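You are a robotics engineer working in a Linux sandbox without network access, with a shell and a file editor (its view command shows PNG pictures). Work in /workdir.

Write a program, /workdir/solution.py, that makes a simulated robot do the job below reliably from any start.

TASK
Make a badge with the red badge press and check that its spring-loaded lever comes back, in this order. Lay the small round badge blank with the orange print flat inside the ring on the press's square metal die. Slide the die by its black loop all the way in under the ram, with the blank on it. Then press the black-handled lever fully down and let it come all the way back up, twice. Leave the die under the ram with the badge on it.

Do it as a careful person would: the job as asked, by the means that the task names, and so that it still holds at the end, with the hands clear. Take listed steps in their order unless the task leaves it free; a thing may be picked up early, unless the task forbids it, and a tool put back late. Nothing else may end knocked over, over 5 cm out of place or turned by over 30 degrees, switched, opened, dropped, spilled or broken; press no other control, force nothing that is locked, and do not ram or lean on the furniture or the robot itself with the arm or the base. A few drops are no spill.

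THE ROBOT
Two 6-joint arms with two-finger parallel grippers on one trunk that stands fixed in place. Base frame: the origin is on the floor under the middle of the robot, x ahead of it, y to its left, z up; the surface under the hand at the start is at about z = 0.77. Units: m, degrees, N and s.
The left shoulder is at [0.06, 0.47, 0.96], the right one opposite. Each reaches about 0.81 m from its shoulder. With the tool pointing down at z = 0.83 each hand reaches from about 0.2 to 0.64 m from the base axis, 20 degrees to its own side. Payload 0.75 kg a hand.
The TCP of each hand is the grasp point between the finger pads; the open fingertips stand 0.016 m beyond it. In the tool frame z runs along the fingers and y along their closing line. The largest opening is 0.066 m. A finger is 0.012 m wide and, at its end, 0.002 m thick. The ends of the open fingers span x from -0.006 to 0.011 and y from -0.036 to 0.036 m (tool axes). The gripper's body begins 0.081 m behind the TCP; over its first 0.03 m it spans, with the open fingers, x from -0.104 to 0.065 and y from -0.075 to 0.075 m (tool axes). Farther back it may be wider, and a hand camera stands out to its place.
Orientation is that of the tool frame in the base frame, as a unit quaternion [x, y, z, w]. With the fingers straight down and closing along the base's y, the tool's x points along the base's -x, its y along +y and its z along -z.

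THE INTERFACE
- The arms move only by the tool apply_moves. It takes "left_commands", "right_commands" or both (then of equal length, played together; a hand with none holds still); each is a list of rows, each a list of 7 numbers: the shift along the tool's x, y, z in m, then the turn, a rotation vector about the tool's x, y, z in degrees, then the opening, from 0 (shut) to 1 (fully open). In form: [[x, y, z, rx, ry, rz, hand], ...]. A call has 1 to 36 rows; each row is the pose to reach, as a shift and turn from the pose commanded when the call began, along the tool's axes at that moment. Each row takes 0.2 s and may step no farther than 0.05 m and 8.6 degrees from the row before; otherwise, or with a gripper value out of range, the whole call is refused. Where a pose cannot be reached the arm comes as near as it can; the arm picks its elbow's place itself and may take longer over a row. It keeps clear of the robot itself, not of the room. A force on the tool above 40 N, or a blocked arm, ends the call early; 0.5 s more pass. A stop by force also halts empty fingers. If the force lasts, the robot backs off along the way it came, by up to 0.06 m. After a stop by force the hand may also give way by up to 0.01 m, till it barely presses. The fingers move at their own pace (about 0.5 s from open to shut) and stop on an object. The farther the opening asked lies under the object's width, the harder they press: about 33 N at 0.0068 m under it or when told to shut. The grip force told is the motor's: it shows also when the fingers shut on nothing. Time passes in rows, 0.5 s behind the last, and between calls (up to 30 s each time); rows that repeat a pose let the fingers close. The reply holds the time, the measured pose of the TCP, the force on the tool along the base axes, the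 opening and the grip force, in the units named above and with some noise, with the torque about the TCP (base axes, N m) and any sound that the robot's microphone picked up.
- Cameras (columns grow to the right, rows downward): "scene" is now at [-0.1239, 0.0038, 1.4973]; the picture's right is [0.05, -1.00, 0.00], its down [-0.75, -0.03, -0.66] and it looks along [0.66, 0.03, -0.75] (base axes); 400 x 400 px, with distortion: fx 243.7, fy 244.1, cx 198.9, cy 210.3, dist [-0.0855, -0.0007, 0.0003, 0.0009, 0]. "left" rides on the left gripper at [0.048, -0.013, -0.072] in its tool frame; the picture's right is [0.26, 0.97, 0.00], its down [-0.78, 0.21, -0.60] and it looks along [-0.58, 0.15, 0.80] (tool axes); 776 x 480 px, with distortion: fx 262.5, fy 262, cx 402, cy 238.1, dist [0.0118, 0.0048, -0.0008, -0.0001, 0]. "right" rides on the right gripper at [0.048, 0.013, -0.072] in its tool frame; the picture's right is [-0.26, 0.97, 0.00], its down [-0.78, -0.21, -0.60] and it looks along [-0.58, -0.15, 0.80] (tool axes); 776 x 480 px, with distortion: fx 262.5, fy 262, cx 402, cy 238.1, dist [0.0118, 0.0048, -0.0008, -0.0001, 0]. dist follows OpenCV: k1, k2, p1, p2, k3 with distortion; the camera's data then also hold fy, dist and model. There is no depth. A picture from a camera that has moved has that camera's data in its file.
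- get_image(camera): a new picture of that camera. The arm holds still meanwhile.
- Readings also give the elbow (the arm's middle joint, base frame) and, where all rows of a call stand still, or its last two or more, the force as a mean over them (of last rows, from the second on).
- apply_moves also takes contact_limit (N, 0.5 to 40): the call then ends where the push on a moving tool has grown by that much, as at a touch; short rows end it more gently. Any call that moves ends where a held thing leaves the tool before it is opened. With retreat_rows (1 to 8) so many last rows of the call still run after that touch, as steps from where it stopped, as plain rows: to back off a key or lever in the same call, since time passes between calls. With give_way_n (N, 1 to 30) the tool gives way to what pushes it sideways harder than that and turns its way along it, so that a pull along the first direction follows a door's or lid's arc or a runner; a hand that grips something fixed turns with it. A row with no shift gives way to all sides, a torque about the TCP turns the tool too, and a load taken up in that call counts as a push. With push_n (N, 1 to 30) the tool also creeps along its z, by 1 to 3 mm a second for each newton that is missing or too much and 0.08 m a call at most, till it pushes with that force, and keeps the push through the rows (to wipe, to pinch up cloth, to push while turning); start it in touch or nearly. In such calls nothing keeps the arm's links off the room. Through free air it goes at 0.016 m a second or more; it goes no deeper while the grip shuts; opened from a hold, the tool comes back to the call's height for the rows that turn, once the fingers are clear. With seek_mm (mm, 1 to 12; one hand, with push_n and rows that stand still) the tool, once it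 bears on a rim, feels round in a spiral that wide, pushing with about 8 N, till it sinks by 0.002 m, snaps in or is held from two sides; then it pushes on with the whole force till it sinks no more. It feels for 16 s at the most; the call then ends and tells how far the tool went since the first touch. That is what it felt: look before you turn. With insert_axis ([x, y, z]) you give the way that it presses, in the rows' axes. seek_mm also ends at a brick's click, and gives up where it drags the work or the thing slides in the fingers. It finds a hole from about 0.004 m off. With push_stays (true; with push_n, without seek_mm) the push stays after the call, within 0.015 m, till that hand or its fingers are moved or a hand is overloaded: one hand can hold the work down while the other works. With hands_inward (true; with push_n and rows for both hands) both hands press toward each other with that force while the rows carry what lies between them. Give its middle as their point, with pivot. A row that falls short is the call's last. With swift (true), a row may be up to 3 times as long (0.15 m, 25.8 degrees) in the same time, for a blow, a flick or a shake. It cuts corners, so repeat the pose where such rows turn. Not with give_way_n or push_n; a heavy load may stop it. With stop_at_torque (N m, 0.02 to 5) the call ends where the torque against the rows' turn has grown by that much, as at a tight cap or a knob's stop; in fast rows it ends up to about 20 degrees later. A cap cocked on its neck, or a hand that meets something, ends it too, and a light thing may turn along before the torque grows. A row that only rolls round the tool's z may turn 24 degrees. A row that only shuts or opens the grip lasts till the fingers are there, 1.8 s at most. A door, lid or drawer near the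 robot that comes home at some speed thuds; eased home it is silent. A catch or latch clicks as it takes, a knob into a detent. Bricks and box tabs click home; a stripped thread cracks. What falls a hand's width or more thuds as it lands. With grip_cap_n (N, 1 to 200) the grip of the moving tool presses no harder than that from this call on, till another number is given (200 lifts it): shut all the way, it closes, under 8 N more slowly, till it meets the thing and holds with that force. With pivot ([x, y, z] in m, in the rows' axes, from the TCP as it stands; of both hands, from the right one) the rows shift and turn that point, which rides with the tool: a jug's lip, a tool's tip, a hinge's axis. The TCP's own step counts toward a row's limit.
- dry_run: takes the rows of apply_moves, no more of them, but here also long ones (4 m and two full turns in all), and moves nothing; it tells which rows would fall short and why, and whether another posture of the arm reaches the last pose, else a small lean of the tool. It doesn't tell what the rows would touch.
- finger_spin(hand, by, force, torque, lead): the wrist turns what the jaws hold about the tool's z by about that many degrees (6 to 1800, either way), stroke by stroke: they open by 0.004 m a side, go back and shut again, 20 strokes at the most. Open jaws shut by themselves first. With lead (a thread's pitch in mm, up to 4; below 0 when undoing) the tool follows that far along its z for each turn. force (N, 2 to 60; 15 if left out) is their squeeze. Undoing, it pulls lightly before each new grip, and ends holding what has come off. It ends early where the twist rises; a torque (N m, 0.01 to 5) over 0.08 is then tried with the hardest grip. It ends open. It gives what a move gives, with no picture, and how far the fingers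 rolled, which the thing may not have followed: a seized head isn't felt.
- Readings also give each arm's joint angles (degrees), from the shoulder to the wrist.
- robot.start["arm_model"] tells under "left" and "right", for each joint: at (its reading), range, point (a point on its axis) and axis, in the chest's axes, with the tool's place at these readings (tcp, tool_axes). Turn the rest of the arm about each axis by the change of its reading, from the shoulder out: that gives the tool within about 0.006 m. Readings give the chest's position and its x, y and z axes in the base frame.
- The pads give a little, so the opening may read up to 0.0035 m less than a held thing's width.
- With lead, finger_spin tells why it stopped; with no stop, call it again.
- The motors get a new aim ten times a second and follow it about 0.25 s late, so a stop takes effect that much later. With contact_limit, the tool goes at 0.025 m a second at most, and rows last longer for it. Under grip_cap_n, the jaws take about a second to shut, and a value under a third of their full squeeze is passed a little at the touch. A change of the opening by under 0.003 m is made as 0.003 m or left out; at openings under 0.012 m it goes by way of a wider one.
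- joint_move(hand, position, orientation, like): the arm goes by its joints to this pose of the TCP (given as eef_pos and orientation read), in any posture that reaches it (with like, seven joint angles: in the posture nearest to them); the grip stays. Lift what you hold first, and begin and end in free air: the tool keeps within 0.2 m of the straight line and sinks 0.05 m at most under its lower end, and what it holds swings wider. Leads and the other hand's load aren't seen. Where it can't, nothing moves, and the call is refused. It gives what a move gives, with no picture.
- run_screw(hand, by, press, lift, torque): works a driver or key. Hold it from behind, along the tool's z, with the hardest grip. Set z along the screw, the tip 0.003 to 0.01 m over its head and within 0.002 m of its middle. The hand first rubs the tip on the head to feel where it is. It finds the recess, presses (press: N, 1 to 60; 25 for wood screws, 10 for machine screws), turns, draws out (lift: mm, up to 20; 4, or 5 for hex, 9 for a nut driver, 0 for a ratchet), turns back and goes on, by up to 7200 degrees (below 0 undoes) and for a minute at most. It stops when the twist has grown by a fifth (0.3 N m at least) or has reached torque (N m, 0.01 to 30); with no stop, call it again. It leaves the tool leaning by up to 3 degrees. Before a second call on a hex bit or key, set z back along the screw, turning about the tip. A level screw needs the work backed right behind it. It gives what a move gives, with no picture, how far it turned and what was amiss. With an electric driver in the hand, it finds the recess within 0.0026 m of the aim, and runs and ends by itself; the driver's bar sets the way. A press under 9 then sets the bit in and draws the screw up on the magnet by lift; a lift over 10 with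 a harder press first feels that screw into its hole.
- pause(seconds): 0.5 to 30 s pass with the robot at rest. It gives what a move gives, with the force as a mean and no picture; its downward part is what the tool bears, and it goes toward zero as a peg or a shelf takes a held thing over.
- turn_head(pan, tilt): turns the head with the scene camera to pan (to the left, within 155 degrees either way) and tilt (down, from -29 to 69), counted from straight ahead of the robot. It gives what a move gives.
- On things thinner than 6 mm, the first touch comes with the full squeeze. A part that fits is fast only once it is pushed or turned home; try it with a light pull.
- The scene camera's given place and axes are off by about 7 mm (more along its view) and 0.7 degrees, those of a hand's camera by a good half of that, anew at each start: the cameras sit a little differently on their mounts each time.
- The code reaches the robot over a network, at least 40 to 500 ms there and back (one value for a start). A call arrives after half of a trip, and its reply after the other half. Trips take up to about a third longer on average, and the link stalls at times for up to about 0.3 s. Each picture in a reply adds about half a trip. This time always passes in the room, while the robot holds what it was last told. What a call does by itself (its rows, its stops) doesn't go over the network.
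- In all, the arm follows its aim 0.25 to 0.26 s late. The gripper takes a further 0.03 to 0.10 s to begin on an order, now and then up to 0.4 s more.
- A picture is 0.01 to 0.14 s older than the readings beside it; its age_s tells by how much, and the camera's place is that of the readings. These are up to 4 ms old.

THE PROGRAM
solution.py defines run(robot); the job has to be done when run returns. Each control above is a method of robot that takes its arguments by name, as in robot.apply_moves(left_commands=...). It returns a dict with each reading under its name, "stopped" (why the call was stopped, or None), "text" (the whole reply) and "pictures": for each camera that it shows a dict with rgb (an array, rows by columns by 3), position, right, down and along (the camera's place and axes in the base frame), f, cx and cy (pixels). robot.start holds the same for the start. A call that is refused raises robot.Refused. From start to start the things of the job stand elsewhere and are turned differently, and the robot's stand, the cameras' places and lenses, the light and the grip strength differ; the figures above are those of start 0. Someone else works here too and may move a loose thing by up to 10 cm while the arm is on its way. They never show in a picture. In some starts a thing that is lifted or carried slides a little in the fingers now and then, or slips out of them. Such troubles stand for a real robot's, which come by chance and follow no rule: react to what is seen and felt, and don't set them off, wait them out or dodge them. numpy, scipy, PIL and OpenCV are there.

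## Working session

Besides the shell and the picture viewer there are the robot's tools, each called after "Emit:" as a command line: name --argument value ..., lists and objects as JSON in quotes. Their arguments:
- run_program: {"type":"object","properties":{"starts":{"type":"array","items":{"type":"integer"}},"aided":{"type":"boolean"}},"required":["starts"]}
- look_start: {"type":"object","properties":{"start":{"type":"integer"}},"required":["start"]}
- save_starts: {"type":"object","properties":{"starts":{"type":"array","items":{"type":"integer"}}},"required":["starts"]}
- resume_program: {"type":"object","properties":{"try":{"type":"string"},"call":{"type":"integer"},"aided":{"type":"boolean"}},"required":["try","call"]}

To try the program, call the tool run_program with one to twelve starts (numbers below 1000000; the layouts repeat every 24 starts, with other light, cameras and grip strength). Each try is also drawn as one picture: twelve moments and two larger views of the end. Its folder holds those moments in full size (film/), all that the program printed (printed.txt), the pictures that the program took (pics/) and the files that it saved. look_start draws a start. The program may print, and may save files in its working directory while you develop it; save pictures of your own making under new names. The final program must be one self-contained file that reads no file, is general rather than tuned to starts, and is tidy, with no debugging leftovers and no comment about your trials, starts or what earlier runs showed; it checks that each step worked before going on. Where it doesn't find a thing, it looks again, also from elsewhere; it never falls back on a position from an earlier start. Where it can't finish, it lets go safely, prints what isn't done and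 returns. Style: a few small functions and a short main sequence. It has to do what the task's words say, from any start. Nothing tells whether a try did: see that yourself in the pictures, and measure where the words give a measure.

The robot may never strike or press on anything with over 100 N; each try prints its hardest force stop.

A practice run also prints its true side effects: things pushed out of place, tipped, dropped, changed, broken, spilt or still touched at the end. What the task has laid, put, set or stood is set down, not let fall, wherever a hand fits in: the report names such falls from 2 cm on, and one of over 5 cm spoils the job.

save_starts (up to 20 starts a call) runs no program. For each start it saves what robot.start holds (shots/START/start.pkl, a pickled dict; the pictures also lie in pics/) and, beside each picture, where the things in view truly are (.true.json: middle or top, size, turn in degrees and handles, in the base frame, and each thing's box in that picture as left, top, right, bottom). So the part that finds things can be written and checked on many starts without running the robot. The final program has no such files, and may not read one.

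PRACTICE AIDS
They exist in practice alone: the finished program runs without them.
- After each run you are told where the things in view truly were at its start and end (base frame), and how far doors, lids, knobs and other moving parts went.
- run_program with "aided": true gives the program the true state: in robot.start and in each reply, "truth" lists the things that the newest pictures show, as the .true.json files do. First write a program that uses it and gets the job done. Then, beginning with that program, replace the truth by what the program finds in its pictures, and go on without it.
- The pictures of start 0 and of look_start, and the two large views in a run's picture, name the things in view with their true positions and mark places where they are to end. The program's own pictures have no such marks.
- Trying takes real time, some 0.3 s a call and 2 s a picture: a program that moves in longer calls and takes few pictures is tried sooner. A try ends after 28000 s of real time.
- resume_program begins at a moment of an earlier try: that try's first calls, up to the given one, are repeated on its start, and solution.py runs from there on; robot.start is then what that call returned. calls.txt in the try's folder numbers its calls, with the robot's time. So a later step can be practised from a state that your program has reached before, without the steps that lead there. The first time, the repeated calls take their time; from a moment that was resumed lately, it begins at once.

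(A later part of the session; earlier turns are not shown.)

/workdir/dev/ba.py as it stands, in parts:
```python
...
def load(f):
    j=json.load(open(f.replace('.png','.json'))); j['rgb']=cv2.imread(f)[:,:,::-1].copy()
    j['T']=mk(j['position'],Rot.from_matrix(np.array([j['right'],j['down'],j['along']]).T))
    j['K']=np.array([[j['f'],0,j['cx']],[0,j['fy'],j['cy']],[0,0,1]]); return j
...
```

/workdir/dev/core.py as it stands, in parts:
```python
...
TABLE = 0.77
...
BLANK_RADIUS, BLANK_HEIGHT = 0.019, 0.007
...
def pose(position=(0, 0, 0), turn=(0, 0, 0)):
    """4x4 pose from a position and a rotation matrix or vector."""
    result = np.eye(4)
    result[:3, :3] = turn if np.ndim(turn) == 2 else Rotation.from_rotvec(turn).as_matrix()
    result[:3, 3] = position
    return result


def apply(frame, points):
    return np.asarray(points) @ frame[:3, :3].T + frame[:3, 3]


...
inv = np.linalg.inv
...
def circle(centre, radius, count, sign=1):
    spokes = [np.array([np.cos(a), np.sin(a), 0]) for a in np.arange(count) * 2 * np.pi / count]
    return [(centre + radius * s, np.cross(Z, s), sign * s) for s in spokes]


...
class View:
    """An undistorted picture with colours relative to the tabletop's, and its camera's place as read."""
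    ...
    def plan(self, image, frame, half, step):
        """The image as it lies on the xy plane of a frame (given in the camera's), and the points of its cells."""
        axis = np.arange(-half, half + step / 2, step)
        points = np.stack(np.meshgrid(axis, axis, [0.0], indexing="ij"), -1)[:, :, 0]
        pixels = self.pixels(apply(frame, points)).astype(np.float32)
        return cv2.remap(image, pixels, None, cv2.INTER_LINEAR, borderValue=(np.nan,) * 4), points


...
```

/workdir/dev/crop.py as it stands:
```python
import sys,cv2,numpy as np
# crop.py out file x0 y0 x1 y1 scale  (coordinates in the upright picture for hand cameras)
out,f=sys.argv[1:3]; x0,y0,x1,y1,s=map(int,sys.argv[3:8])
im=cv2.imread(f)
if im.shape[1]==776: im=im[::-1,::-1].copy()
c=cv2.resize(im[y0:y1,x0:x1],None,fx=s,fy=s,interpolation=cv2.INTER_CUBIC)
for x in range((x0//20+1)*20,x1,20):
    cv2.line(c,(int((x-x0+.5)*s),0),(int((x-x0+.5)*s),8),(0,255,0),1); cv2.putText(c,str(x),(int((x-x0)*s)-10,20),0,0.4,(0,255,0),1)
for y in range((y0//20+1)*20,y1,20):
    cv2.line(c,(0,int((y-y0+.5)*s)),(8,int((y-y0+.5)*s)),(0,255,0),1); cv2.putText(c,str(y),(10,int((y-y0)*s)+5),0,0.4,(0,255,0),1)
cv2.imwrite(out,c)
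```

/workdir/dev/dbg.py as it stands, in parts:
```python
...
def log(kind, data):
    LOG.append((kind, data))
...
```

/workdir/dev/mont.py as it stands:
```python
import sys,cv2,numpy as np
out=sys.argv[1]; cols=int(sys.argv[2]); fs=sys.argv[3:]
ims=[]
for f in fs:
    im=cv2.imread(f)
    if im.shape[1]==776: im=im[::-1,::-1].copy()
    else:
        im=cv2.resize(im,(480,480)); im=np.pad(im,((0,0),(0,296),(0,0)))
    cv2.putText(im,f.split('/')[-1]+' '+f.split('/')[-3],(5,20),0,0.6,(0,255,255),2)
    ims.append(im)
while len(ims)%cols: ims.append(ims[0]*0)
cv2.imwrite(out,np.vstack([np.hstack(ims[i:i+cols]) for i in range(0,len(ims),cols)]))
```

View /workdir/m.png

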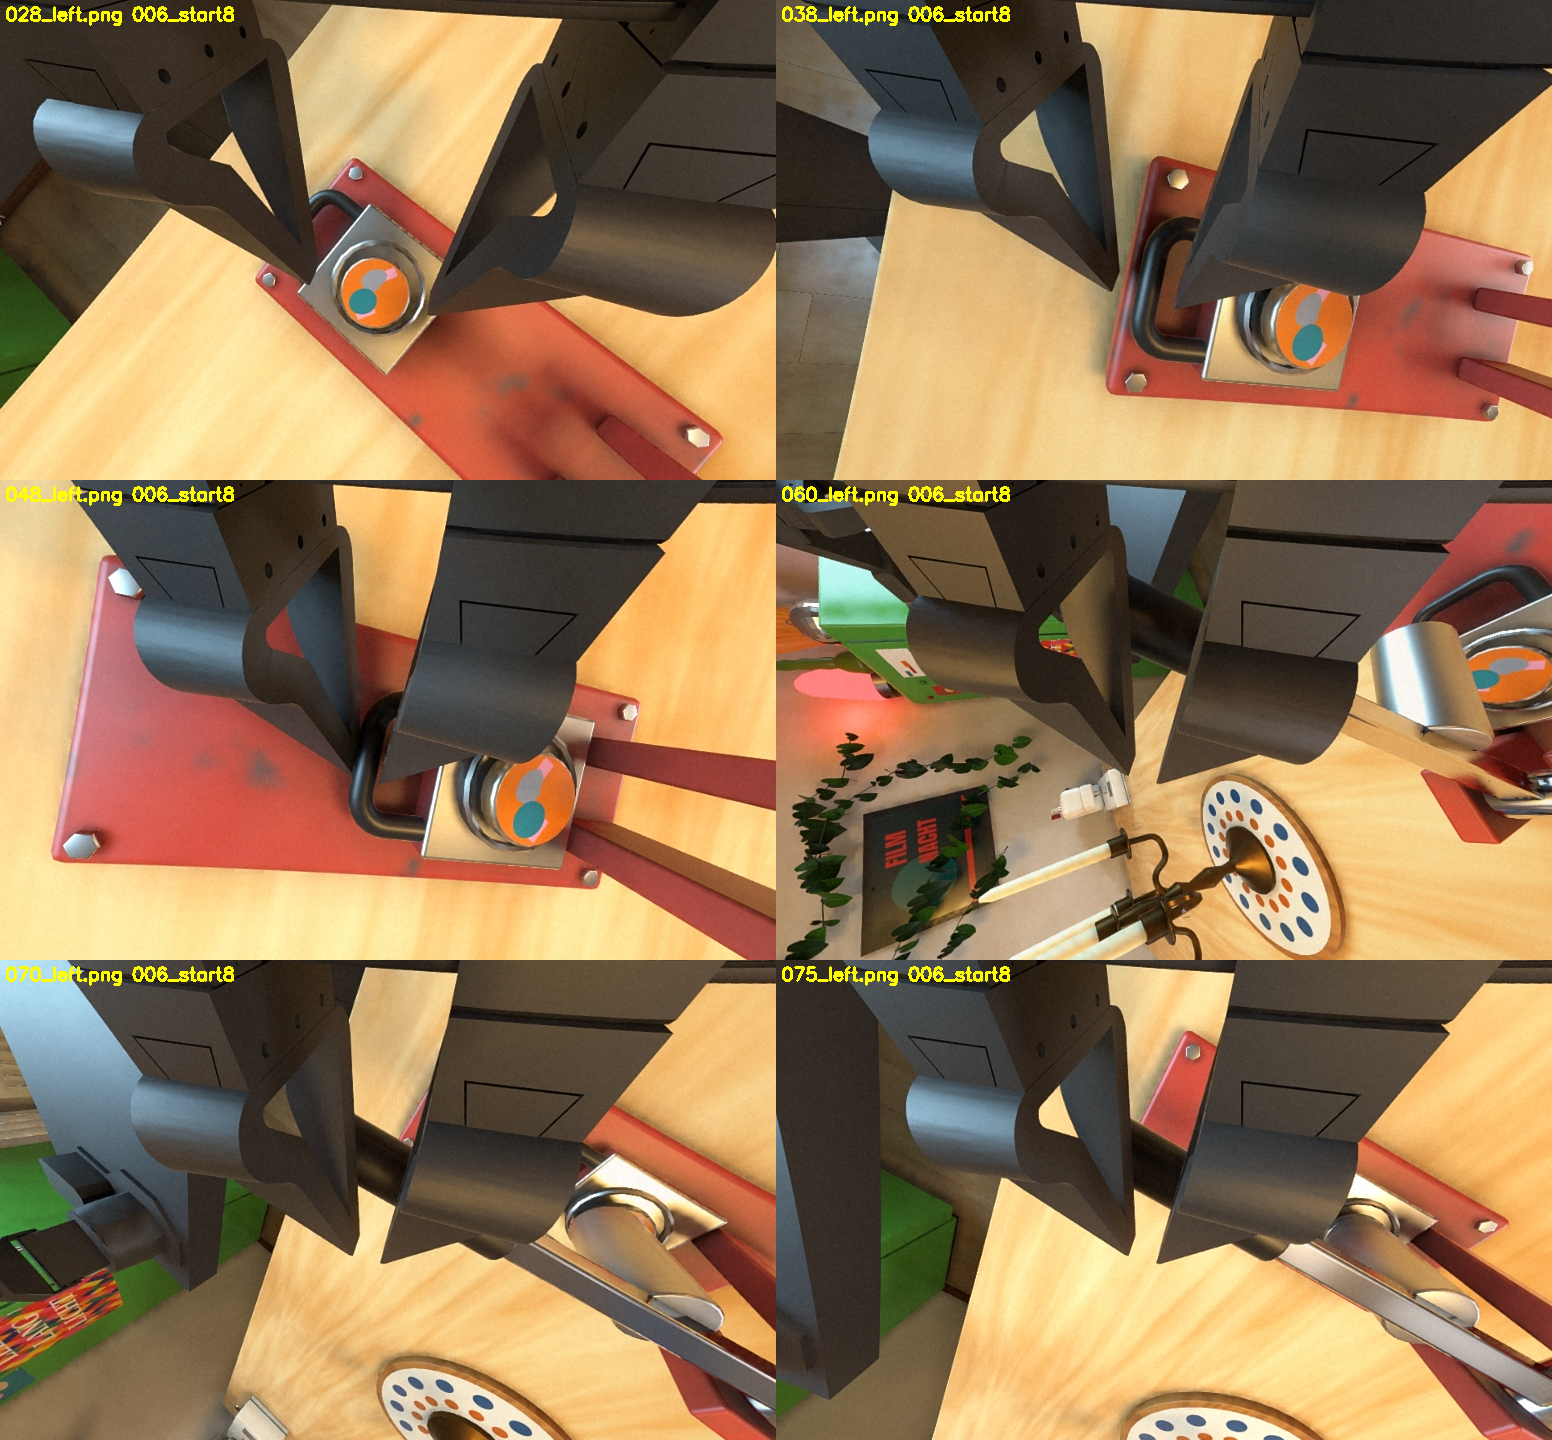

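View /workdir/c1.png

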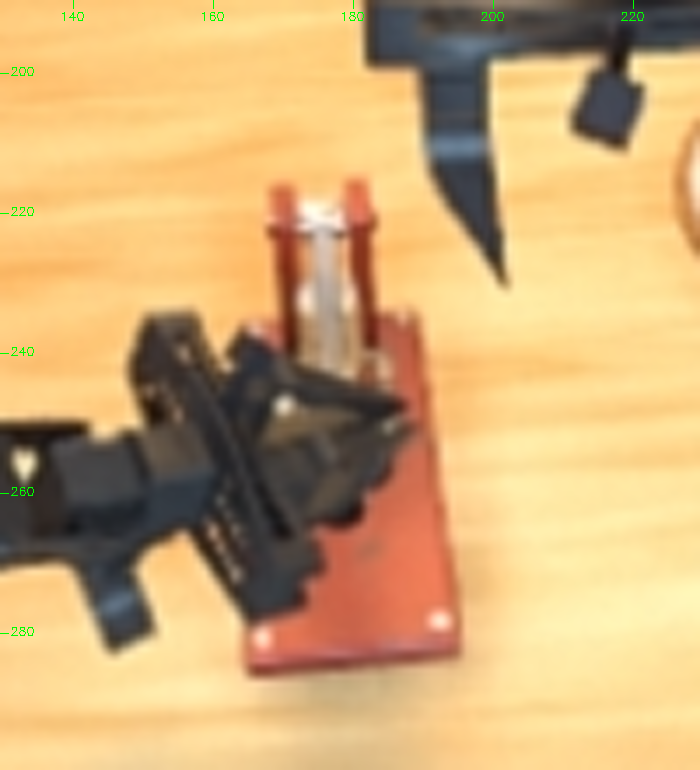

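```bash
cd /workdir; sed -n 18,32p runs/006_start8/calls.txt | cut -c1-200; python dev/crop.py c1.png runs/006_start8/pics/023_left.png 260 160 480 370 3;  python dev/crop.py c2.png runs/006_start8/pics/026_left.png 260 160 480 370 3; python dev/mont.py m0.png 2 runs/006_start8/pics/{057,087}_left.png; python -c "
import cv2,numpy as np
a=np.hstack([cv2.imread('c1.png'),cv2.imread('c2.png')]); b=cv2.imread('m0.png'); b=cv2.resize(b,(a.shape[1],int(b.shape[0]*a.shape[1]/b.shape[1])))
cv2.imwrite('m.png',np.vstack([a,b]))"
```

```text
18 24.1 s get_image
19 25.4 s apply_moves
20 25.6 s get_image
21 32.6 s apply_moves
22 32.8 s get_image
23 34.5 s apply_moves
24 34.7 s get_image
25 37.0 s apply_moves
26 43.1 s apply_moves
27 43.3 s get_image
28 46.0 s apply_moves
29 47.0 s apply_moves
30 47.3 s get_image
31 49.4 s apply_moves
32 49.6 s get_image
```

View /workdir/m.png

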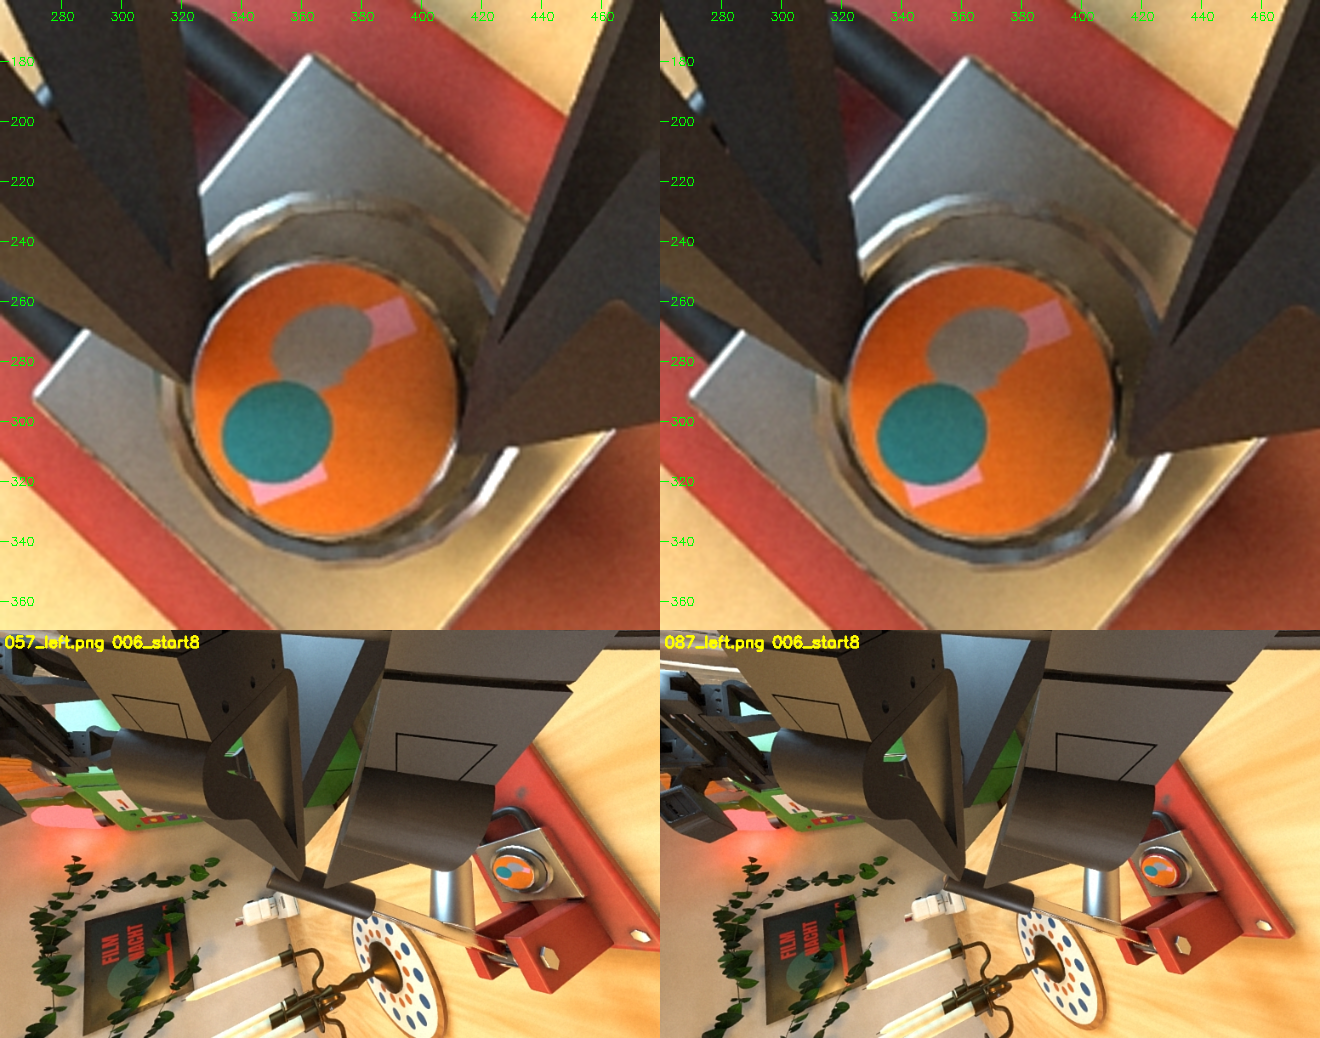

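```bash
cd /workdir; cat > dev/t4.py <<'E'
import sys,pickle,time,json; sys.path.insert(0,'dev')
from core import *
np.set_printoptions(precision=3,suppress=True,linewidth=200)
def orange(view):
    r,g,b=np.moveaxis(view.rgb,-1,0)
    return np.minimum(r-g,g-b)/np.maximum(r,0.6)
def spot(view,cam,dbg=None):
    step=0.002
    area=pose((0.6,0.1,TABLE+BLANK_HEIGHT))
    img,points=view.plan(np.clip(orange(view),0,0.25),inv(cam)@area,0.35,step)
    img=np.nan_to_num(img)
    rad=np.hypot(*np.meshgrid(*[np.arange(-16,17)*step]*2))
    disc,around=rad<BLANK_RADIUS-0.001,(rad>BLANK_RADIUS+0.002)&(rad<0.03)
    score=cv2.filter2D(img,-1,disc/disc.sum()-around/around.sum())
    out=[]
    for k in range(2):
        i=np.unravel_index(score.argmax(),score.shape); out.append((score[i],apply(area,points[i])))
        score[max(i[0]-15,0):i[0]+15,max(i[1]-15,0):i[1]+15]=0
    return out
if __name__=='__main__':
  for s in range(24):
    d=pickle.load(open(f'shots/{s}/start.pkl','rb'))
    T=json.load(open(f'shots/{s}/pics/000_left.true.json'))['things']
    b=np.array([t for t in T if t['name']=='badge blank'][0]['centre'])
    line_=f'{s:2d}'
    for c in ('left','scene'):
        v=View(d['pictures'][c]); o=spot(v,v.place)
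        line_+=f' | {c} {o[0][0]:.3f} err {np.linalg.norm((o[0][1]-b)[:2])*1000:4.0f}  2nd {o[1][0]:.3f} err {np.linalg.norm((o[1][1]-b)[:2])*1000:4.0f}'
    print(line_)
  for r in ('005_start7','005_start8','006_start8'):
    L=pickle.load(open(f'runs/{r}/log.pkl','rb'))
    for k,e in L:
        if k=='look' and e['mount'] is not None:
            v=View(e['picture']); o=spot(v,e['tips']@e['mount']); b=[t['centre'] for t in e['truth'] if t['name']=='badge blank']
            print(r,e['tips'][:3,3],f'{o[0][0]:.3f}',o[0][1][:2],f'{o[1][0]:.3f}',b)
E
python dev/t4.py
```

```text
 0 | left 0.050 err  239  2nd 0.047 err  391 | scene 0.053 err  436  2nd 0.037 err  412
 1 | left 0.056 err   16  2nd 0.048 err  186 | scene 0.039 err  557  2nd 0.034 err  410
 2 | left 0.052 err  180  2nd 0.046 err  151 | scene 0.050 err  374  2nd 0.046 err  414
 3 | left 0.054 err   63  2nd 0.041 err  194 | scene 0.055 err  456  2nd 0.037 err  268
 4 | left 0.055 err  165  2nd 0.052 err  127 | scene 0.046 err  390  2nd 0.039 err  403
 5 | left 0.053 err   27  2nd 0.048 err  180 | scene 0.037 err  257  2nd 0.036 err  371
 6 | left 0.041 err  227  2nd 0.037 err  263 | scene 0.055 err  505  2nd 0.037 err  440
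 7 | left 0.058 err   31  2nd 0.049 err  169 | scene 0.045 err   10  2nd 0.042 err  359
 8 | left 0.101 err  449  2nd 0.079 err  487 | scene 0.043 err  467  2nd 0.040 err  255
 9 | left 0.072 err  540  2nd 0.045 err   30 | scene 0.035 err  314  2nd 0.035 err  218
10 | left 0.045 err  225  2nd 0.045 err  255 | scene 0.048 err  463  2nd 0.035 err  321
11 | left 0.044 err  394  2nd 0.042 err  232 | scene 0.041 err  484  2nd 0.040 err  161
12 | left 0.046 err   22  2nd 0.044 err  176 | scene 0.064 err  450  2nd 0.052 err  414
13 | left 0.069 err  201  2nd 0.059 err    4 | scene 0.050 err  479  2nd 0.042 err  407
14 | left 0.059 err   73  2nd 0.053 err  268 | scene 0.045 err  353  2nd 0.041 err  441
15 | left 0.058 err   71  2nd 0.042 err  208 | scene 0.052 err  541  2nd 0.037 err  203
16 | left 0.071 err  343  2nd 0.049 err   20 | scene 0.057 err  351  2nd 0.055 err  369
17 | left 0.070 err   23  2nd 0.057 err  210 | scene 0.029 err  384  2nd 0.028 err  364
18 | left 0.058 err   21  2nd 0.043 err  234 | scene 0.050 err  495  2nd 0.039 err  548
19 | left 0.043 err  236  2nd 0.039 err  264 | scene 0.042 err  433  2nd 0.035 err  255
20 | left 0.063 err  231  2nd 0.051 err  182 | scene 0.038 err  462  2nd 0.037 err  333
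21 | left 0.043 err   45  2nd 0.040 err  235 | scene 0.049 err  446  2nd 0.040 err  429
22 | left 0.058 err   24  2nd 0.056 err  205 | scene 0.069 err  460  2nd 0.045 err  286
23 | left 0.057 err  204  2nd 0.049 err  154 | scene 0.056 err  286  2nd 0.055 err  454
005_start7 [0.47  0.077 0.943] 0.115 [0.608 0.106] 0.052 [[0.615, 0.105, 0.774]]
005_start7 [0.509 0.009 0.889] 0.042 [0.702 0.112] 0.037 [[0.615, 0.105, 0.774]]
005_start7 [0.626 0.103 0.868] 0.127 [0.628 0.098] 0.047 [[0.615, 0.105, 0.774]]
005_start7 [0.628 0.1   0.807] 0.129 [0.628 0.098] 0.032 [[0.615, 0.105, 0.774]]
005_start7 [0.626 0.1   0.784] 0.127 [0.626 0.098] 0.053 [[0.615, 0.105, 0.774]]
005_start7 [ 0.532 -0.053  0.857] 0.063 [ 0.724 -0.002] 0.054 []
005_start7 [ 0.531 -0.054  0.83 ] 0.063 [0.676 0.014] 0.057 [[0.615, 0.105, 0.774]]
005_start7 [ 0.533 -0.054  0.822] 0.077 [0.654 0.02 ] 0.030 [[0.615, 0.105, 0.774]]
005_start7 [ 0.532 -0.054  0.821] 0.077 [0.656 0.02 ] 0.028 [[0.615, 0.105, 0.774]]
005_start7 [ 0.533 -0.053  0.821] 0.075 [0.656 0.02 ] 0.030 [[0.615, 0.105, 0.774]]
005_start7 [ 0.534 -0.054  0.821] 0.076 [0.656 0.02 ] 0.030 [[0.615, 0.105, 0.774]]
005_start7 [ 0.536 -0.054  0.822] 0.072 [0.658 0.02 ] 0.030 [[0.615, 0.105, 0.774]]
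005_start7 [ 0.537 -0.054  0.821] 0.072 [0.66 0.02] 0.032 [[0.615, 0.105, 0.774]]
005_start7 [ 0.54  -0.054  0.821] 0.068 [0.664 0.02 ] 0.034 [[0.615, 0.105, 0.774]]
005_start7 [ 0.541 -0.054  0.822] 0.066 [0.67  0.018] 0.039 [[0.615, 0.105, 0.774]]
005_start8 [0.43  0.12  0.969] 0.076 [0.67  0.046] 0.075 [[0.501, 0.136, 0.774]]
005_start8 [0.47  0.052 0.889] 0.076 [0.686 0.044] 0.070 [[0.501, 0.136, 0.774]]
005_start8 [0.523 0.126 0.867] 0.101 [0.544 0.132] 0.080 [[0.501, 0.136, 0.774]]
005_start8 [0.523 0.125 0.806] 0.101 [0.544 0.134] 0.053 [[0.501, 0.136, 0.774]]
005_start8 [0.524 0.127 0.785] 0.100 [0.544 0.132] 0.053 [[0.501, 0.136, 0.774]]
005_start8 [ 0.488 -0.007  0.852] 0.102 [0.7  0.04] 0.073 [[0.501, 0.136, 0.774]]
005_start8 [ 0.492 -0.009  0.83 ] 0.079 [0.686 0.042] 0.072 [[0.501, 0.136, 0.774]]
005_start8 [ 0.491 -0.009  0.818] 0.072 [0.64  0.062] 0.040 [[0.501, 0.136, 0.774]]
005_start8 [ 0.491 -0.009  0.818] 0.069 [0.636 0.062] 0.039 [[0.501, 0.136, 0.774]]
005_start8 [ 0.491 -0.01   0.811] 0.080 [0.634 0.062] 0.038 [[0.501, 0.136, 0.774]]
005_start8 [ 0.491 -0.009  0.809] 0.087 [0.63  0.062] 0.041 [[0.501, 0.136, 0.774]]
005_start8 [ 0.492 -0.01   0.81 ] 0.089 [0.636 0.06 ] 0.045 [[0.501, 0.136, 0.774]]
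005_start8 [ 0.496 -0.011  0.81 ] 0.095 [0.636 0.062] 0.048 [[0.501, 0.136, 0.774]]
005_start8 [ 0.498 -0.012  0.81 ] 0.094 [0.638 0.062] 0.052 [[0.501, 0.136, 0.774]]
005_start8 [ 0.497 -0.012  0.81 ] 0.097 [0.634 0.062] 0.050 [[0.501, 0.136, 0.774]]
006_start8 [0.46  0.09  0.928] 0.095 [0.664 0.048] 0.088 [[0.501, 0.136, 0.774]]
006_start8 [0.524 0.126 0.853] 0.104 [0.542 0.132] 0.056 [[0.501, 0.136, 0.774]]
006_start8 [0.523 0.127 0.795] 0.114 [0.542 0.128] 0.065 [[0.501, 0.136, 0.774]]
006_start8 [0.522 0.126 0.773] 0.093 [0.542 0.13 ] 0.067 [[0.501, 0.136, 0.774]]
006_start8 [0.522 0.124 0.774] 0.090 [0.542 0.126] 0.062 [[0.501, 0.135, 0.774]]
006_start8 [ 0.489 -0.008  0.829] 0.133 [ 0.504 -0.018] 0.075 [[0.469, 0.003, 0.829]]
006_start8 [ 0.491 -0.01   0.821] 0.125 [ 0.506 -0.02 ] 0.079 [[0.47, -0.002, 0.82]]
006_start8 [ 0.492 -0.011  0.813] 0.113 [ 0.508 -0.02 ] 0.082 [[0.471, -0.002, 0.812]]
006_start8 [ 0.492 -0.01   0.813] 0.114 [ 0.508 -0.018] 0.087 [[0.471, -0.002, 0.812]]
006_start8 [ 0.49  -0.006  0.847] 0.107 [ 0.508 -0.018] 0.072 [[0.471, -0.002, 0.811]]
006_start8 [ 0.407 -0.011  0.851] 0.112 [ 0.544 -0.024] 0.101 [[0.471, -0.002, 0.811]]
006_start8 [ 0.422 -0.012  0.815] 0.136 [ 0.55 -0.02] 0.102 [[0.471, -0.002, 0.811]]
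006_start8 [ 0.429 -0.012  0.797] 0.142 [ 0.554 -0.022] 0.112 [[0.471, -0.002, 0.811]]
006_start8 [ 0.48  -0.011  0.797] 0.141 [ 0.602 -0.02 ] 0.096 [[0.519, -0.002, 0.812]]
006_start8 [ 0.524 -0.011  0.798] 0.135 [ 0.646 -0.022] 0.100 [[0.564, -0.002, 0.812]]
006_start8 [ 0.526 -0.014  0.796] 0.130 [ 0.646 -0.022] 0.106 [[0.566, -0.002, 0.812]]
006_start8 [ 0.432 -0.01   0.86 ] 0.100 [ 0.704 -0.018] 0.093 [[0.566, -0.002, 0.812]]
006_start8 [0.546 0.053 1.06 ] 0.123 [ 0.596 -0.04 ] 0.098 [[0.566, -0.002, 0.812]]
006_start8 [ 0.585 -0.037  1.06 ] 0.129 [ 0.59 -0.02] 0.071 [[0.566, -0.002, 0.812]]
006_start8 [ 0.569 -0.035  1.048] 0.109 [ 0.592 -0.026] 0.065 [[0.566, -0.002, 0.812]]
006_start8 [ 0.534 -0.035  1.027] 0.111 [ 0.6  -0.02] 0.055 [[0.566, -0.002, 0.812]]
006_start8 [ 0.497 -0.035  0.991] 0.063 [ 0.608 -0.02 ] 0.062 [[0.566, -0.002, 0.812]]
006_start8 [ 0.474 -0.035  0.946] 0.056 [ 0.73  -0.038] 0.047 [[0.566, -0.002, 0.812]]
006_start8 [ 0.466 -0.036  0.916] 0.092 [ 0.752 -0.03 ] 0.091 [[0.566, -0.002, 0.812]]
006_start8 [ 0.465 -0.037  0.9  ] 0.131 [0.71  0.028] 0.077 [[0.567, -0.002, 0.811]]
006_start8 [ 0.466 -0.04   0.903] 0.096 [0.712 0.028] 0.086 [[0.567, -0.002, 0.811]]
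006_start8 [ 0.468 -0.045  0.905] 0.094 [0.712 0.028] 0.074 [[0.567, -0.002, 0.811]]
006_start8 [ 0.467 -0.045  0.908] 0.097 [0.712 0.03 ] 0.083 [[0.566, -0.002, 0.811]]
006_start8 [0.544 0.084 1.074] 0.125 [ 0.596 -0.044] 0.082 [[0.566, -0.002, 0.811]]
```

```bash
cd /workdir; cat > dev/t5.py <<'E'
import sys,pickle,json; sys.path.insert(0,'dev')
from core import *
rows=[]
for c in ('left','scene'):
    A=[]
    for s in range(24):
        d=pickle.load(open(f'shots/{s}/start.pkl','rb'))
        T=json.load(open(f'shots/{s}/pics/000_left.true.json'))['things']
        b=np.array([t for t in T if t['name']=='badge blank'][0]['centre'])
        v=View(d['pictures'][c])
        img,_=v.plan(v.rgb,inv(v.place)@pose(b),0.08,0.001)
        A.append(np.clip(np.nan_to_num(img)*180,0,255).astype(np.uint8)[::-1,::-1,::-1])
    rows+=[np.hstack(A[i:i+8]) for i in (0,8,16)]
cv2.imwrite('m.png',np.vstack(rows))
E
python dev/t5.py
```

```text
(no output)
```

View /workdir/m.png

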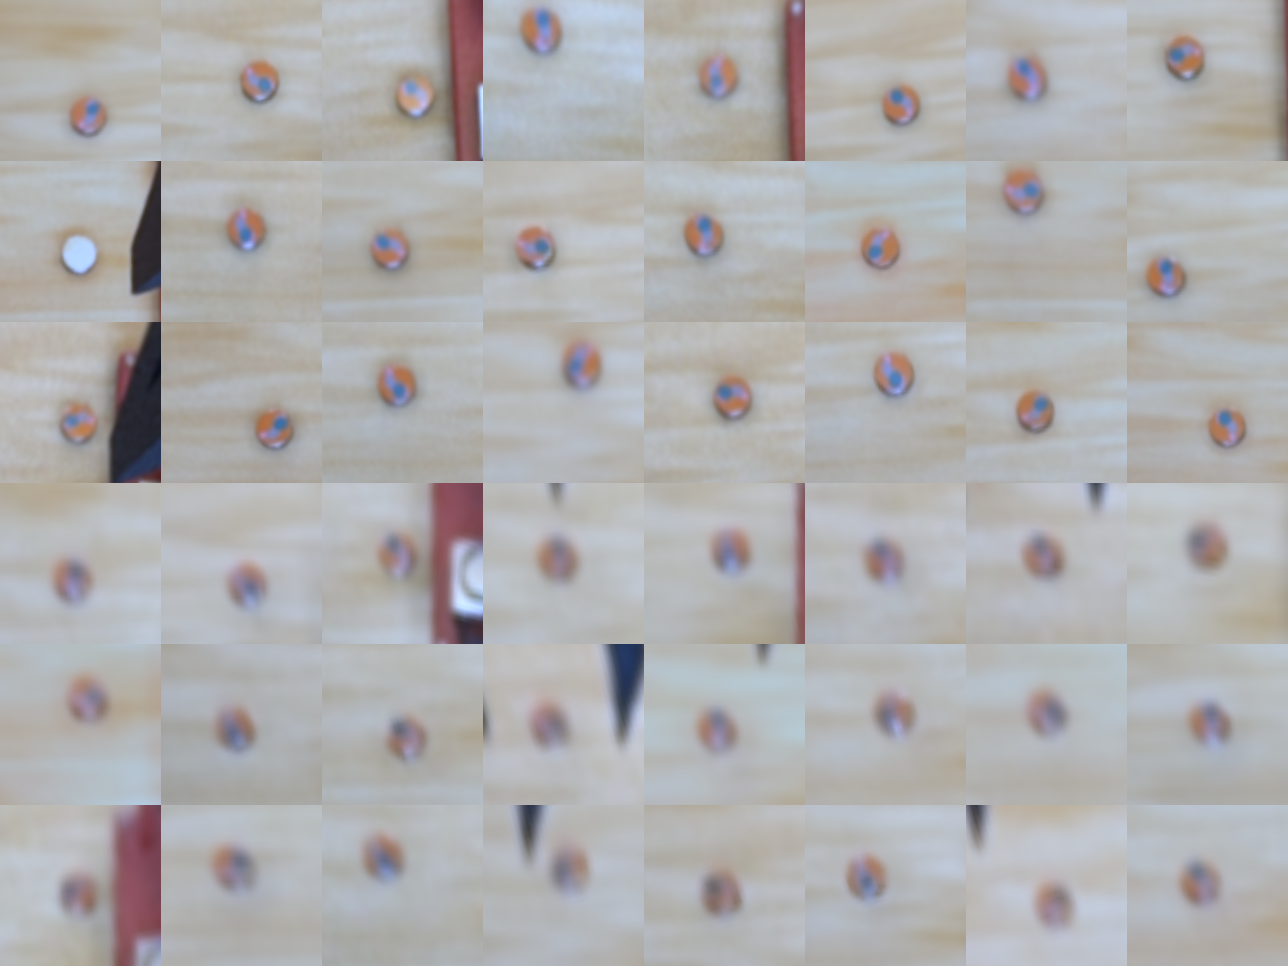

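```bash
cd /workdir; cat > dev/t4.py <<'E'
import sys,pickle,time,json; sys.path.insert(0,'dev')
from core import *
np.set_printoptions(precision=2,suppress=True,linewidth=200)
def feats(view):
    r,g,b=np.moveaxis(view.rgb,-1,0)
    m=np.where(np.isnan(view.red),np.nan,1).astype(np.float32)
    n=np.maximum(r,0.5)
    return dict(orange=np.minimum(r-g,g-b)/n*m, red=(r-g)/n*m, warm=(r-(g+b)/2)/n*m, mix=np.minimum(r-g,2*(g-b)+0.1)/n*m)
def hough(view,img,cam,z,w=0.003,sat=0.1):
    step=0.002
    area=pose((0.6,0.1,z))
    img,points=view.plan(img,inv(cam)@area,0.35,step)
    score=0
    for p,_,s in circle(np.zeros(3),0.018,32):
        a,b=(np.roll(img,-np.round((p+d*s)[:2]/step).astype(int),(0,1)) for d in (-w,w))
        score=score+np.nan_to_num(np.clip((a-b)/sat,-1,1))/32
    return score,apply(area,points)
def ev(v,cam,b,tol,z):
    out=[]
    for n,img in feats(v).items():
        sc,P=hough(v,img,cam,z)
        near=np.linalg.norm((P-b)[...,:2],axis=-1)<tol
        i=np.unravel_index((sc*near).argmax(),sc.shape); near=np.linalg.norm(P-P[i],axis=-1)<0.03
        out.append(f'{n} {sc[i]:.2f}/{sc[~near].max():.2f}')
    return ' '.join(out)
if __name__=='__main__':
  for s in range(24):
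    d=pickle.load(open(f'shots/{s}/start.pkl','rb'))
    T=json.load(open(f'shots/{s}/pics/000_left.true.json'))['things']
    b=np.array([t for t in T if t['name']=='badge blank'][0]['centre'])
    print(f'{s:2d}',*[c+' '+ev(v:=View(d['pictures'][c]),v.place,b,0.08 if c=='left' else 0.03,0.777) for c in ('left','scene')],sep=' | ')
  for r in ('005_start7','006_start8'):
    L=pickle.load(open(f'runs/{r}/log.pkl','rb'))
    for k,e in [x for x in L if x[0]=='look'][:(8 if '7' in r else 21)]:
        b=[t['centre'] for t in e['truth'] if t['name']=='badge blank']
        if e['mount'] is not None and b:
            v=View(e['picture']); print(r,e['tips'][:3,3],ev(v,e['tips']@e['mount'],np.array(b[0]),0.03,b[0][2]+0.003))
E
python dev/t4.py
```

```text
 0 | left orange 0.48/0.59 red 0.84/0.62 warm 0.68/0.61 mix 0.55/0.76 | scene orange 0.41/0.53 red 0.52/0.79 warm 0.57/0.86 mix 0.51/0.79
 1 | left orange 0.42/0.48 red 0.78/0.60 warm 0.70/0.60 mix 0.61/0.56 | scene orange 0.28/0.58 red 0.62/0.78 warm 0.51/0.76 mix 0.48/0.68
 2 | left orange 0.46/0.84 red 0.63/0.73 warm 0.62/0.74 mix 0.59/0.81 | scene orange 0.37/0.52 red 0.57/0.83 warm 0.46/0.86 mix 0.45/0.81
 3 | left orange 0.56/0.82 red 0.65/0.76 warm 0.65/0.73 mix 0.62/0.85 | scene orange 0.39/0.53 red 0.69/0.74 warm 0.70/0.77 mix 0.50/0.76
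 4 | left orange 0.48/0.57 red 0.74/0.84 warm 0.55/0.81 mix 0.51/0.69 | scene orange 0.43/0.53 red 0.58/0.81 warm 0.58/0.82 mix 0.55/0.77
 5 | left orange 0.44/0.47 red 0.85/0.68 warm 0.74/0.64 mix 0.69/0.59 | scene orange 0.40/0.55 red 0.64/0.81 warm 0.54/0.82 mix 0.52/0.71
 6 | left orange 0.47/0.79 red 0.69/0.74 warm 0.60/0.73 mix 0.55/0.80 | scene orange 0.37/0.50 red 0.72/0.78 warm 0.71/0.83 mix 0.49/0.77
 7 | left orange 0.42/0.77 red 0.91/0.71 warm 0.81/0.68 mix 0.58/0.78 | scene orange 0.36/0.47 red 0.64/0.76 warm 0.72/0.74 mix 0.52/0.62
 8 | left orange 0.40/0.50 red 0.36/0.63 warm 0.53/0.65 mix 0.37/0.51 | scene orange 0.30/0.52 red 0.44/0.81 warm 0.37/0.85 mix 0.35/0.78
 9 | left orange 0.37/0.49 red 0.83/0.63 warm 0.71/0.64 mix 0.57/0.48 | scene orange 0.40/0.57 red 0.52/0.82 warm 0.53/0.88 mix 0.51/0.78
10 | left orange 0.31/0.80 red 0.82/0.77 warm 0.61/0.75 mix 0.54/0.79 | scene orange 0.35/0.49 red 0.53/0.76 warm 0.44/0.80 mix 0.43/0.75
11 | left orange 0.34/0.75 red 0.72/0.79 warm 0.59/0.72 mix 0.48/0.74 | scene orange 0.19/0.47 red 0.50/0.71 warm 0.44/0.75 mix 0.38/0.66
12 | left orange 0.44/0.75 red 0.76/0.81 warm 0.66/0.82 mix 0.54/0.77 | scene orange 0.39/0.50 red 0.57/0.74 warm 0.51/0.76 mix 0.48/0.71
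13 | left orange 0.42/0.77 red 0.81/0.74 warm 0.67/0.70 mix 0.55/0.78 | scene orange 0.34/0.55 red 0.51/0.78 warm 0.44/0.83 mix 0.48/0.76
14 | left orange 0.59/0.38 red 0.67/0.62 warm 0.77/0.65 mix 0.67/0.45 | scene orange 0.23/0.53 red 0.51/0.78 warm 0.51/0.83 mix 0.40/0.81
15 | left orange 0.38/0.82 red 0.80/0.76 warm 0.66/0.81 mix 0.50/0.79 | scene orange 0.47/0.50 red 0.64/0.74 warm 0.60/0.79 mix 0.55/0.74
16 | left orange 0.33/0.59 red 0.92/0.67 warm 0.83/0.70 mix 0.67/0.58 | scene orange 0.44/0.54 red 0.66/0.73 warm 0.60/0.76 mix 0.51/0.72
17 | left orange 0.41/0.43 red 0.87/0.68 warm 0.79/0.66 mix 0.62/0.56 | scene orange 0.31/0.46 red 0.58/0.70 warm 0.65/0.71 mix 0.46/0.69
18 | left orange 0.46/0.49 red 0.73/0.66 warm 0.61/0.67 mix 0.56/0.49 | scene orange 0.33/0.51 red 0.45/0.81 warm 0.42/0.84 mix 0.42/0.80
19 | left orange 0.47/0.80 red 0.62/0.76 warm 0.59/0.75 mix 0.57/0.77 | scene orange 0.31/0.48 red 0.41/0.67 warm 0.44/0.72 mix 0.44/0.70
20 | left orange 0.46/0.57 red 0.86/0.79 warm 0.74/0.75 mix 0.59/0.67 | scene orange 0.20/0.59 red 0.60/0.88 warm 0.60/0.90 mix 0.56/0.89
21 | left orange 0.49/0.54 red 0.66/0.79 warm 0.59/0.77 mix 0.57/0.66 | scene orange 0.43/0.56 red 0.56/0.85 warm 0.55/0.90 mix 0.50/0.84
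22 | left orange 0.45/0.44 red 0.79/0.60 warm 0.67/0.61 mix 0.59/0.51 | scene orange 0.21/0.52 red 0.60/0.76 warm 0.64/0.84 mix 0.41/0.82
23 | left orange 0.43/0.41 red 0.80/0.63 warm 0.66/0.66 mix 0.63/0.66 | scene orange 0.41/0.56 red 0.52/0.85 warm 0.57/0.89 mix 0.55/0.78
005_start7 [0.47 0.08 0.94] orange 0.79/0.43 red 0.92/0.65 warm 0.85/0.64 mix 0.84/0.50
005_start7 [0.51 0.01 0.89] orange 0.18/0.47 red 0.23/0.58 warm 0.32/0.56 mix 0.23/0.56
005_start7 [0.63 0.1  0.87] orange 0.75/0.45 red 0.95/0.67 warm 0.91/0.66 mix 0.80/0.69
005_start7 [0.63 0.1  0.81] orange 0.83/0.49 red 0.97/0.47 warm 0.90/0.58 mix 0.84/0.69
005_start7 [0.63 0.1  0.78] orange 0.85/0.42 red 1.00/0.45 warm 0.97/0.55 mix 0.88/0.49
005_start7 [ 0.53 -0.05  0.83] orange 0.06/0.52 red 0.06/0.50 warm 0.06/0.49 mix 0.06/0.58
006_start8 [0.46 0.09 0.93] orange 0.39/0.46 red 0.60/0.61 warm 0.50/0.62 mix 0.44/0.53
006_start8 [0.52 0.13 0.85] orange 0.65/0.43 red 0.92/0.53 warm 0.83/0.52 mix 0.85/0.48
006_start8 [0.52 0.13 0.8 ] orange 0.81/0.59 red 0.97/0.64 warm 0.88/0.67 mix 0.88/0.69
006_start8 [0.52 0.13 0.77] orange 0.81/0.51 red 1.00/0.53 warm 0.90/0.58 mix 0.88/0.62
006_start8 [0.52 0.12 0.77] orange 0.65/0.54 red 0.74/0.53 warm 0.66/0.55 mix 0.66/0.70
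006_start8 [ 0.49 -0.01  0.83] orange 0.56/0.43 red 0.62/0.44 warm 0.62/0.46 mix 0.57/0.52
006_start8 [ 0.49 -0.01  0.82] orange 0.37/0.44 red 0.45/0.44 warm 0.46/0.49 mix 0.45/0.53
006_start8 [ 0.49 -0.01  0.81] orange 0.48/0.42 red 0.56/0.42 warm 0.52/0.53 mix 0.50/0.47
006_start8 [ 0.49 -0.01  0.81] orange 0.33/0.46 red 0.36/0.44 warm 0.43/0.47 mix 0.34/0.45
006_start8 [ 0.49 -0.01  0.85] orange 0.48/0.43 red 0.50/0.40 warm 0.49/0.46 mix 0.45/0.47
006_start8 [ 0.41 -0.01  0.85] orange 0.61/0.76 red 0.62/0.58 warm 0.62/0.54 mix 0.62/0.56
006_start8 [ 0.42 -0.01  0.82] orange 0.60/0.76 red 0.61/0.55 warm 0.62/0.52 mix 0.61/0.60
006_start8 [ 0.43 -0.01  0.8 ] orange 0.67/0.56 red 0.53/0.55 warm 0.72/0.51 mix 0.68/0.47
006_start8 [ 0.48 -0.01  0.8 ] orange 0.57/0.73 red 0.53/0.58 warm 0.65/0.59 mix 0.58/0.60
006_start8 [ 0.52 -0.01  0.8 ] orange 0.62/0.72 red 0.62/0.60 warm 0.66/0.64 mix 0.62/0.57
006_start8 [ 0.53 -0.01  0.8 ] orange 0.57/0.73 red 0.56/0.58 warm 0.59/0.62 mix 0.59/0.60
006_start8 [ 0.43 -0.01  0.86] orange 0.69/0.71 red 0.58/0.58 warm 0.69/0.60 mix 0.69/0.57
006_start8 [0.55 0.05 1.06] orange 0.53/0.75 red 0.58/0.79 warm 0.60/0.76 mix 0.49/0.74
006_start8 [ 0.58 -0.04  1.06] orange 0.56/0.57 red 0.39/0.70 warm 0.46/0.71 mix 0.56/0.61
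006_start8 [ 0.57 -0.03  1.05] orange 0.50/0.57 red 0.39/0.69 warm 0.46/0.69 mix 0.50/0.64
```

```bash
cd /workdir; cat > dev/t4.py <<'E'
import sys,pickle,time,json; sys.path.insert(0,'dev')
from core import *
np.set_printoptions(precision=2,suppress=True,linewidth=200)
def ncc(view,cam,z,R):
    step=0.002
    area=pose((0.6,0.1,z))
    img,points=view.plan(view.rgb[...,1].copy(),inv(cam)@area,0.4,step)
    n=int(R/step)
    disc=np.hypot(*np.meshgrid(*[np.arange(-n,n+1)*step]*2))<BLANK_RADIUS
    sc=cv2.matchTemplate(np.nan_to_num(img),-disc.astype(np.float32),cv2.TM_CCOEFF_NORMED)
    return sc,apply(area,points)[n:-n,n:-n]
def ev(v,cam,b,tol,z):
    out=[]
    for R in (0.024,0.028,0.034):
        sc,P=ncc(v,cam,z,R)
        near=np.linalg.norm((P-b)[...,:2],axis=-1)<tol
        i=np.unravel_index((sc*near).argmax(),sc.shape); near=np.linalg.norm(P-P[i],axis=-1)<0.03
        j=np.unravel_index((sc*~near).argmax(),sc.shape)
        out.append(f'{sc[i]:.2f}/{sc[j]:.2f}')
    return ' '.join(out)+str(P[j][:2])
if __name__=='__main__':
  for s in range(24):
    d=pickle.load(open(f'shots/{s}/start.pkl','rb'))
    T=json.load(open(f'shots/{s}/pics/000_left.true.json'))['things']
    b=np.array([t for t in T if t['name']=='badge blank'][0]['centre'])
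    print(f'{s:2d}',*[c+' '+ev(v:=View(d['pictures'][c]),v.place,b,0.08 if c=='left' else 0.03,0.777) for c in ('left','scene')],sep=' | ')
  for r in ('005_start7','006_start8'):
    L=pickle.load(open(f'runs/{r}/log.pkl','rb'))
    for k,e in [x for x in L if x[0]=='look'][:(8 if '7' in r else 8)]:
        b=[t['centre'] for t in e['truth'] if t['name']=='badge blank']
        if e['mount'] is not None and b:
            v=View(e['picture']); print(r,e['tips'][:3,3],ev(v,e['tips']@e['mount'],np.array(b[0]),0.03,b[0][2]+0.003))
E
python dev/t4.py
```

```text
 0 | left 0.88/0.71 0.89/0.69 0.90/0.65[0.83 0.35] | scene 0.86/0.73 0.88/0.72 0.89/0.68[0.89 0.01]
 1 | left 0.82/0.64 0.85/0.79 0.86/0.68[ 0.26 -0.2 ] | scene 0.87/0.71 0.88/0.70 0.89/0.68[0.89 0.08]
 2 | left 0.52/0.66 0.49/0.81 0.46/0.62[0.83 0.37] | scene 0.73/0.72 0.70/0.70 0.59/0.69[0.91 0.02]
 3 | left 0.76/0.69 0.79/0.66 0.81/0.60[0.88 0.29] | scene 0.87/0.71 0.88/0.69 0.89/0.65[ 0.94 -0.01]
 4 | left 0.82/0.69 0.84/0.67 0.85/0.91[ 0.26 -0.2 ] | scene 0.87/0.76 0.88/0.74 0.89/0.69[ 0.95 -0.15]
 5 | left 0.88/0.68 0.89/0.67 0.90/0.63[0.82 0.41] | scene 0.86/0.74 0.88/0.72 0.88/0.69[0.64 0.23]
 6 | left 0.79/1.00 0.82/0.73 0.83/0.69[0.96 0.42] | scene 0.87/0.80 0.88/0.80 0.89/0.77[0.95 0.22]
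 7 | left 0.80/0.66 0.83/0.64 0.84/0.62[0.92 0.03] | scene 0.86/0.66 0.87/0.63 0.88/0.62[ 0.95 -0.07]
 8 | left 0.48/0.62 0.46/1.00 0.42/1.00[ 0.26 -0.17] | scene 0.84/0.70 0.86/0.69 0.86/0.67[ 0.95 -0.01]
 9 | left 0.81/0.72 0.84/0.61 0.85/1.00[ 0.24 -0.16] | scene 0.88/0.72 0.89/0.70 0.90/0.68[0.9  0.07]
10 | left 0.80/0.64 0.82/0.63 0.83/0.61[0.83 0.07] | scene 0.84/0.76 0.86/0.77 0.87/0.74[ 0.96 -0.21]
11 | left 0.79/0.66 0.82/0.78 0.84/0.58[0.93 0.36] | scene 0.87/0.78 0.88/0.75 0.89/0.72[ 0.29 -0.05]
12 | left 0.82/0.66 0.84/0.61 0.85/0.57[0.91 0.36] | scene 0.87/0.80 0.88/0.77 0.89/0.71[0.93 0.3 ]
13 | left 0.87/0.69 0.88/0.68 0.88/0.63[ 0.92 -0.01] | scene 0.83/0.72 0.86/0.71 0.87/0.70[0.92 0.05]
14 | left 0.75/0.97 0.78/1.00 0.79/0.87[ 0.25 -0.16] | scene 0.87/0.71 0.88/0.71 0.89/0.67[0.97 0.24]
15 | left 0.87/0.72 0.88/0.71 0.88/0.67[0.95 0.05] | scene 0.84/0.75 0.86/0.73 0.86/0.71[ 0.9  -0.09]
16 | left 0.83/1.00 0.78/0.64 0.61/0.86[ 0.25 -0.14] | scene 0.82/0.74 0.80/0.72 0.71/0.66[0.93 0.22]
17 | left 0.85/0.69 0.87/0.66 0.87/0.83[ 0.25 -0.14] | scene 0.85/0.75 0.86/0.72 0.86/0.68[ 0.94 -0.09]
18 | left 0.85/1.00 0.86/0.66 0.86/0.98[ 0.27 -0.21] | scene 0.86/0.73 0.88/0.71 0.88/0.68[0.94 0.02]
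19 | left 0.81/0.66 0.82/0.64 0.83/0.59[0.23 0.27] | scene 0.85/0.73 0.86/0.70 0.84/0.64[ 0.96 -0.09]
20 | left 0.81/0.67 0.83/0.68 0.84/0.62[0.9  0.43] | scene 0.85/0.73 0.87/0.72 0.87/0.69[0.91 0.07]
21 | left 0.78/0.66 0.82/1.00 0.83/0.61[0.95 0.35] | scene 0.88/0.72 0.89/0.71 0.90/0.69[0.92 0.01]
22 | left 0.89/0.77 0.90/0.68 0.89/1.00[ 0.28 -0.25] | scene 0.86/0.75 0.87/0.73 0.88/0.70[ 0.92 -0.09]
23 | left 0.89/0.88 0.90/0.64 0.90/0.63[0.61 0.2 ] | scene 0.86/0.72 0.88/0.71 0.88/0.69[ 0.9  -0.03]
005_start7 [0.47 0.08 0.94] 0.54/1.00 0.53/0.87 0.41/1.00[0.66 0.43]
005_start7 [0.51 0.01 0.89] 0.35/0.91 0.33/0.88 0.30/1.00[ 0.75 -0.24]
005_start7 [0.63 0.1  0.87] 0.81/0.91 0.84/1.00 0.79/1.00[ 0.71 -0.11]
005_start7 [0.63 0.1  0.81] 0.66/1.00 0.59/0.98 0.50/1.00[ 0.75 -0.07]
005_start7 [0.63 0.1  0.78] 0.52/0.91 0.50/1.00 0.44/0.96[0.92 0.09]
005_start7 [ 0.53 -0.05  0.83] 0.37/0.91 0.30/1.00 0.25/0.81[ 0.91 -0.24]
006_start8 [0.46 0.09 0.93] 0.38/0.75 0.36/0.76 0.36/0.57[ 0.67 -0.04]
006_start8 [0.52 0.13 0.85] 0.75/1.00 0.75/1.00 0.67/1.00[0.6  0.42]
006_start8 [0.52 0.13 0.8 ] 0.74/0.91 0.60/1.00 0.47/1.00[ 0.53 -0.11]
006_start8 [0.52 0.13 0.77] 0.49/1.00 0.44/1.00 0.40/1.00[0.66 0.1 ]
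006_start8 [0.52 0.12 0.77] 0.46/1.00 0.45/0.72 0.44/1.00[0.62 0.03]
006_start8 [ 0.49 -0.01  0.83] 0.44/1.00 0.42/1.00 0.38/1.00[ 0.66 -0.08]
006_start8 [ 0.49 -0.01  0.82] 0.42/1.00 0.39/0.96 0.36/0.36[0.4  0.03]
```

```bash
cd /workdir; cat > dev/t5.py <<'E'
import sys,pickle,json; sys.path.insert(0,'dev')
from core import *
cols=[]
for r,ids in (('005_start7',(1,5)),('006_start8',(5,8,9,10,15,18))):
    L=[e for k,e in pickle.load(open(f'runs/{r}/log.pkl','rb')) if k=='look']
    for i in ids:
        e=L[i]; v=View(e['picture']); T=e['truth']
        b=np.array([t for t in T if t['name']=='badge blank'][0]['centre'])+(np.array([0.021,-0.01,0.003]) if '8' in r else np.array([0.01,-0.005,0.003]))
        img,_=v.plan(v.rgb,inv(e['tips']@e['mount'])@pose(b),0.045,0.0005)
        img=np.nan_to_num(img); R,G,B=np.moveaxis(img,-1,0); n=R+0.1
        F=[np.clip(img[...,::-1]*180,0,255)]+[np.repeat(np.clip(f*300+80,0,255)[...,None],3,2) for f in ((R-G)/n,(R-B)/n*0.6,(G-B)/n,np.minimum(R-G,G-B+0.1)/n)]
        cols.append(np.vstack(F).astype(np.uint8))
cv2.imwrite('m.png',np.hstack(cols))
E
python dev/t5.py
```

```text
(no output)
```

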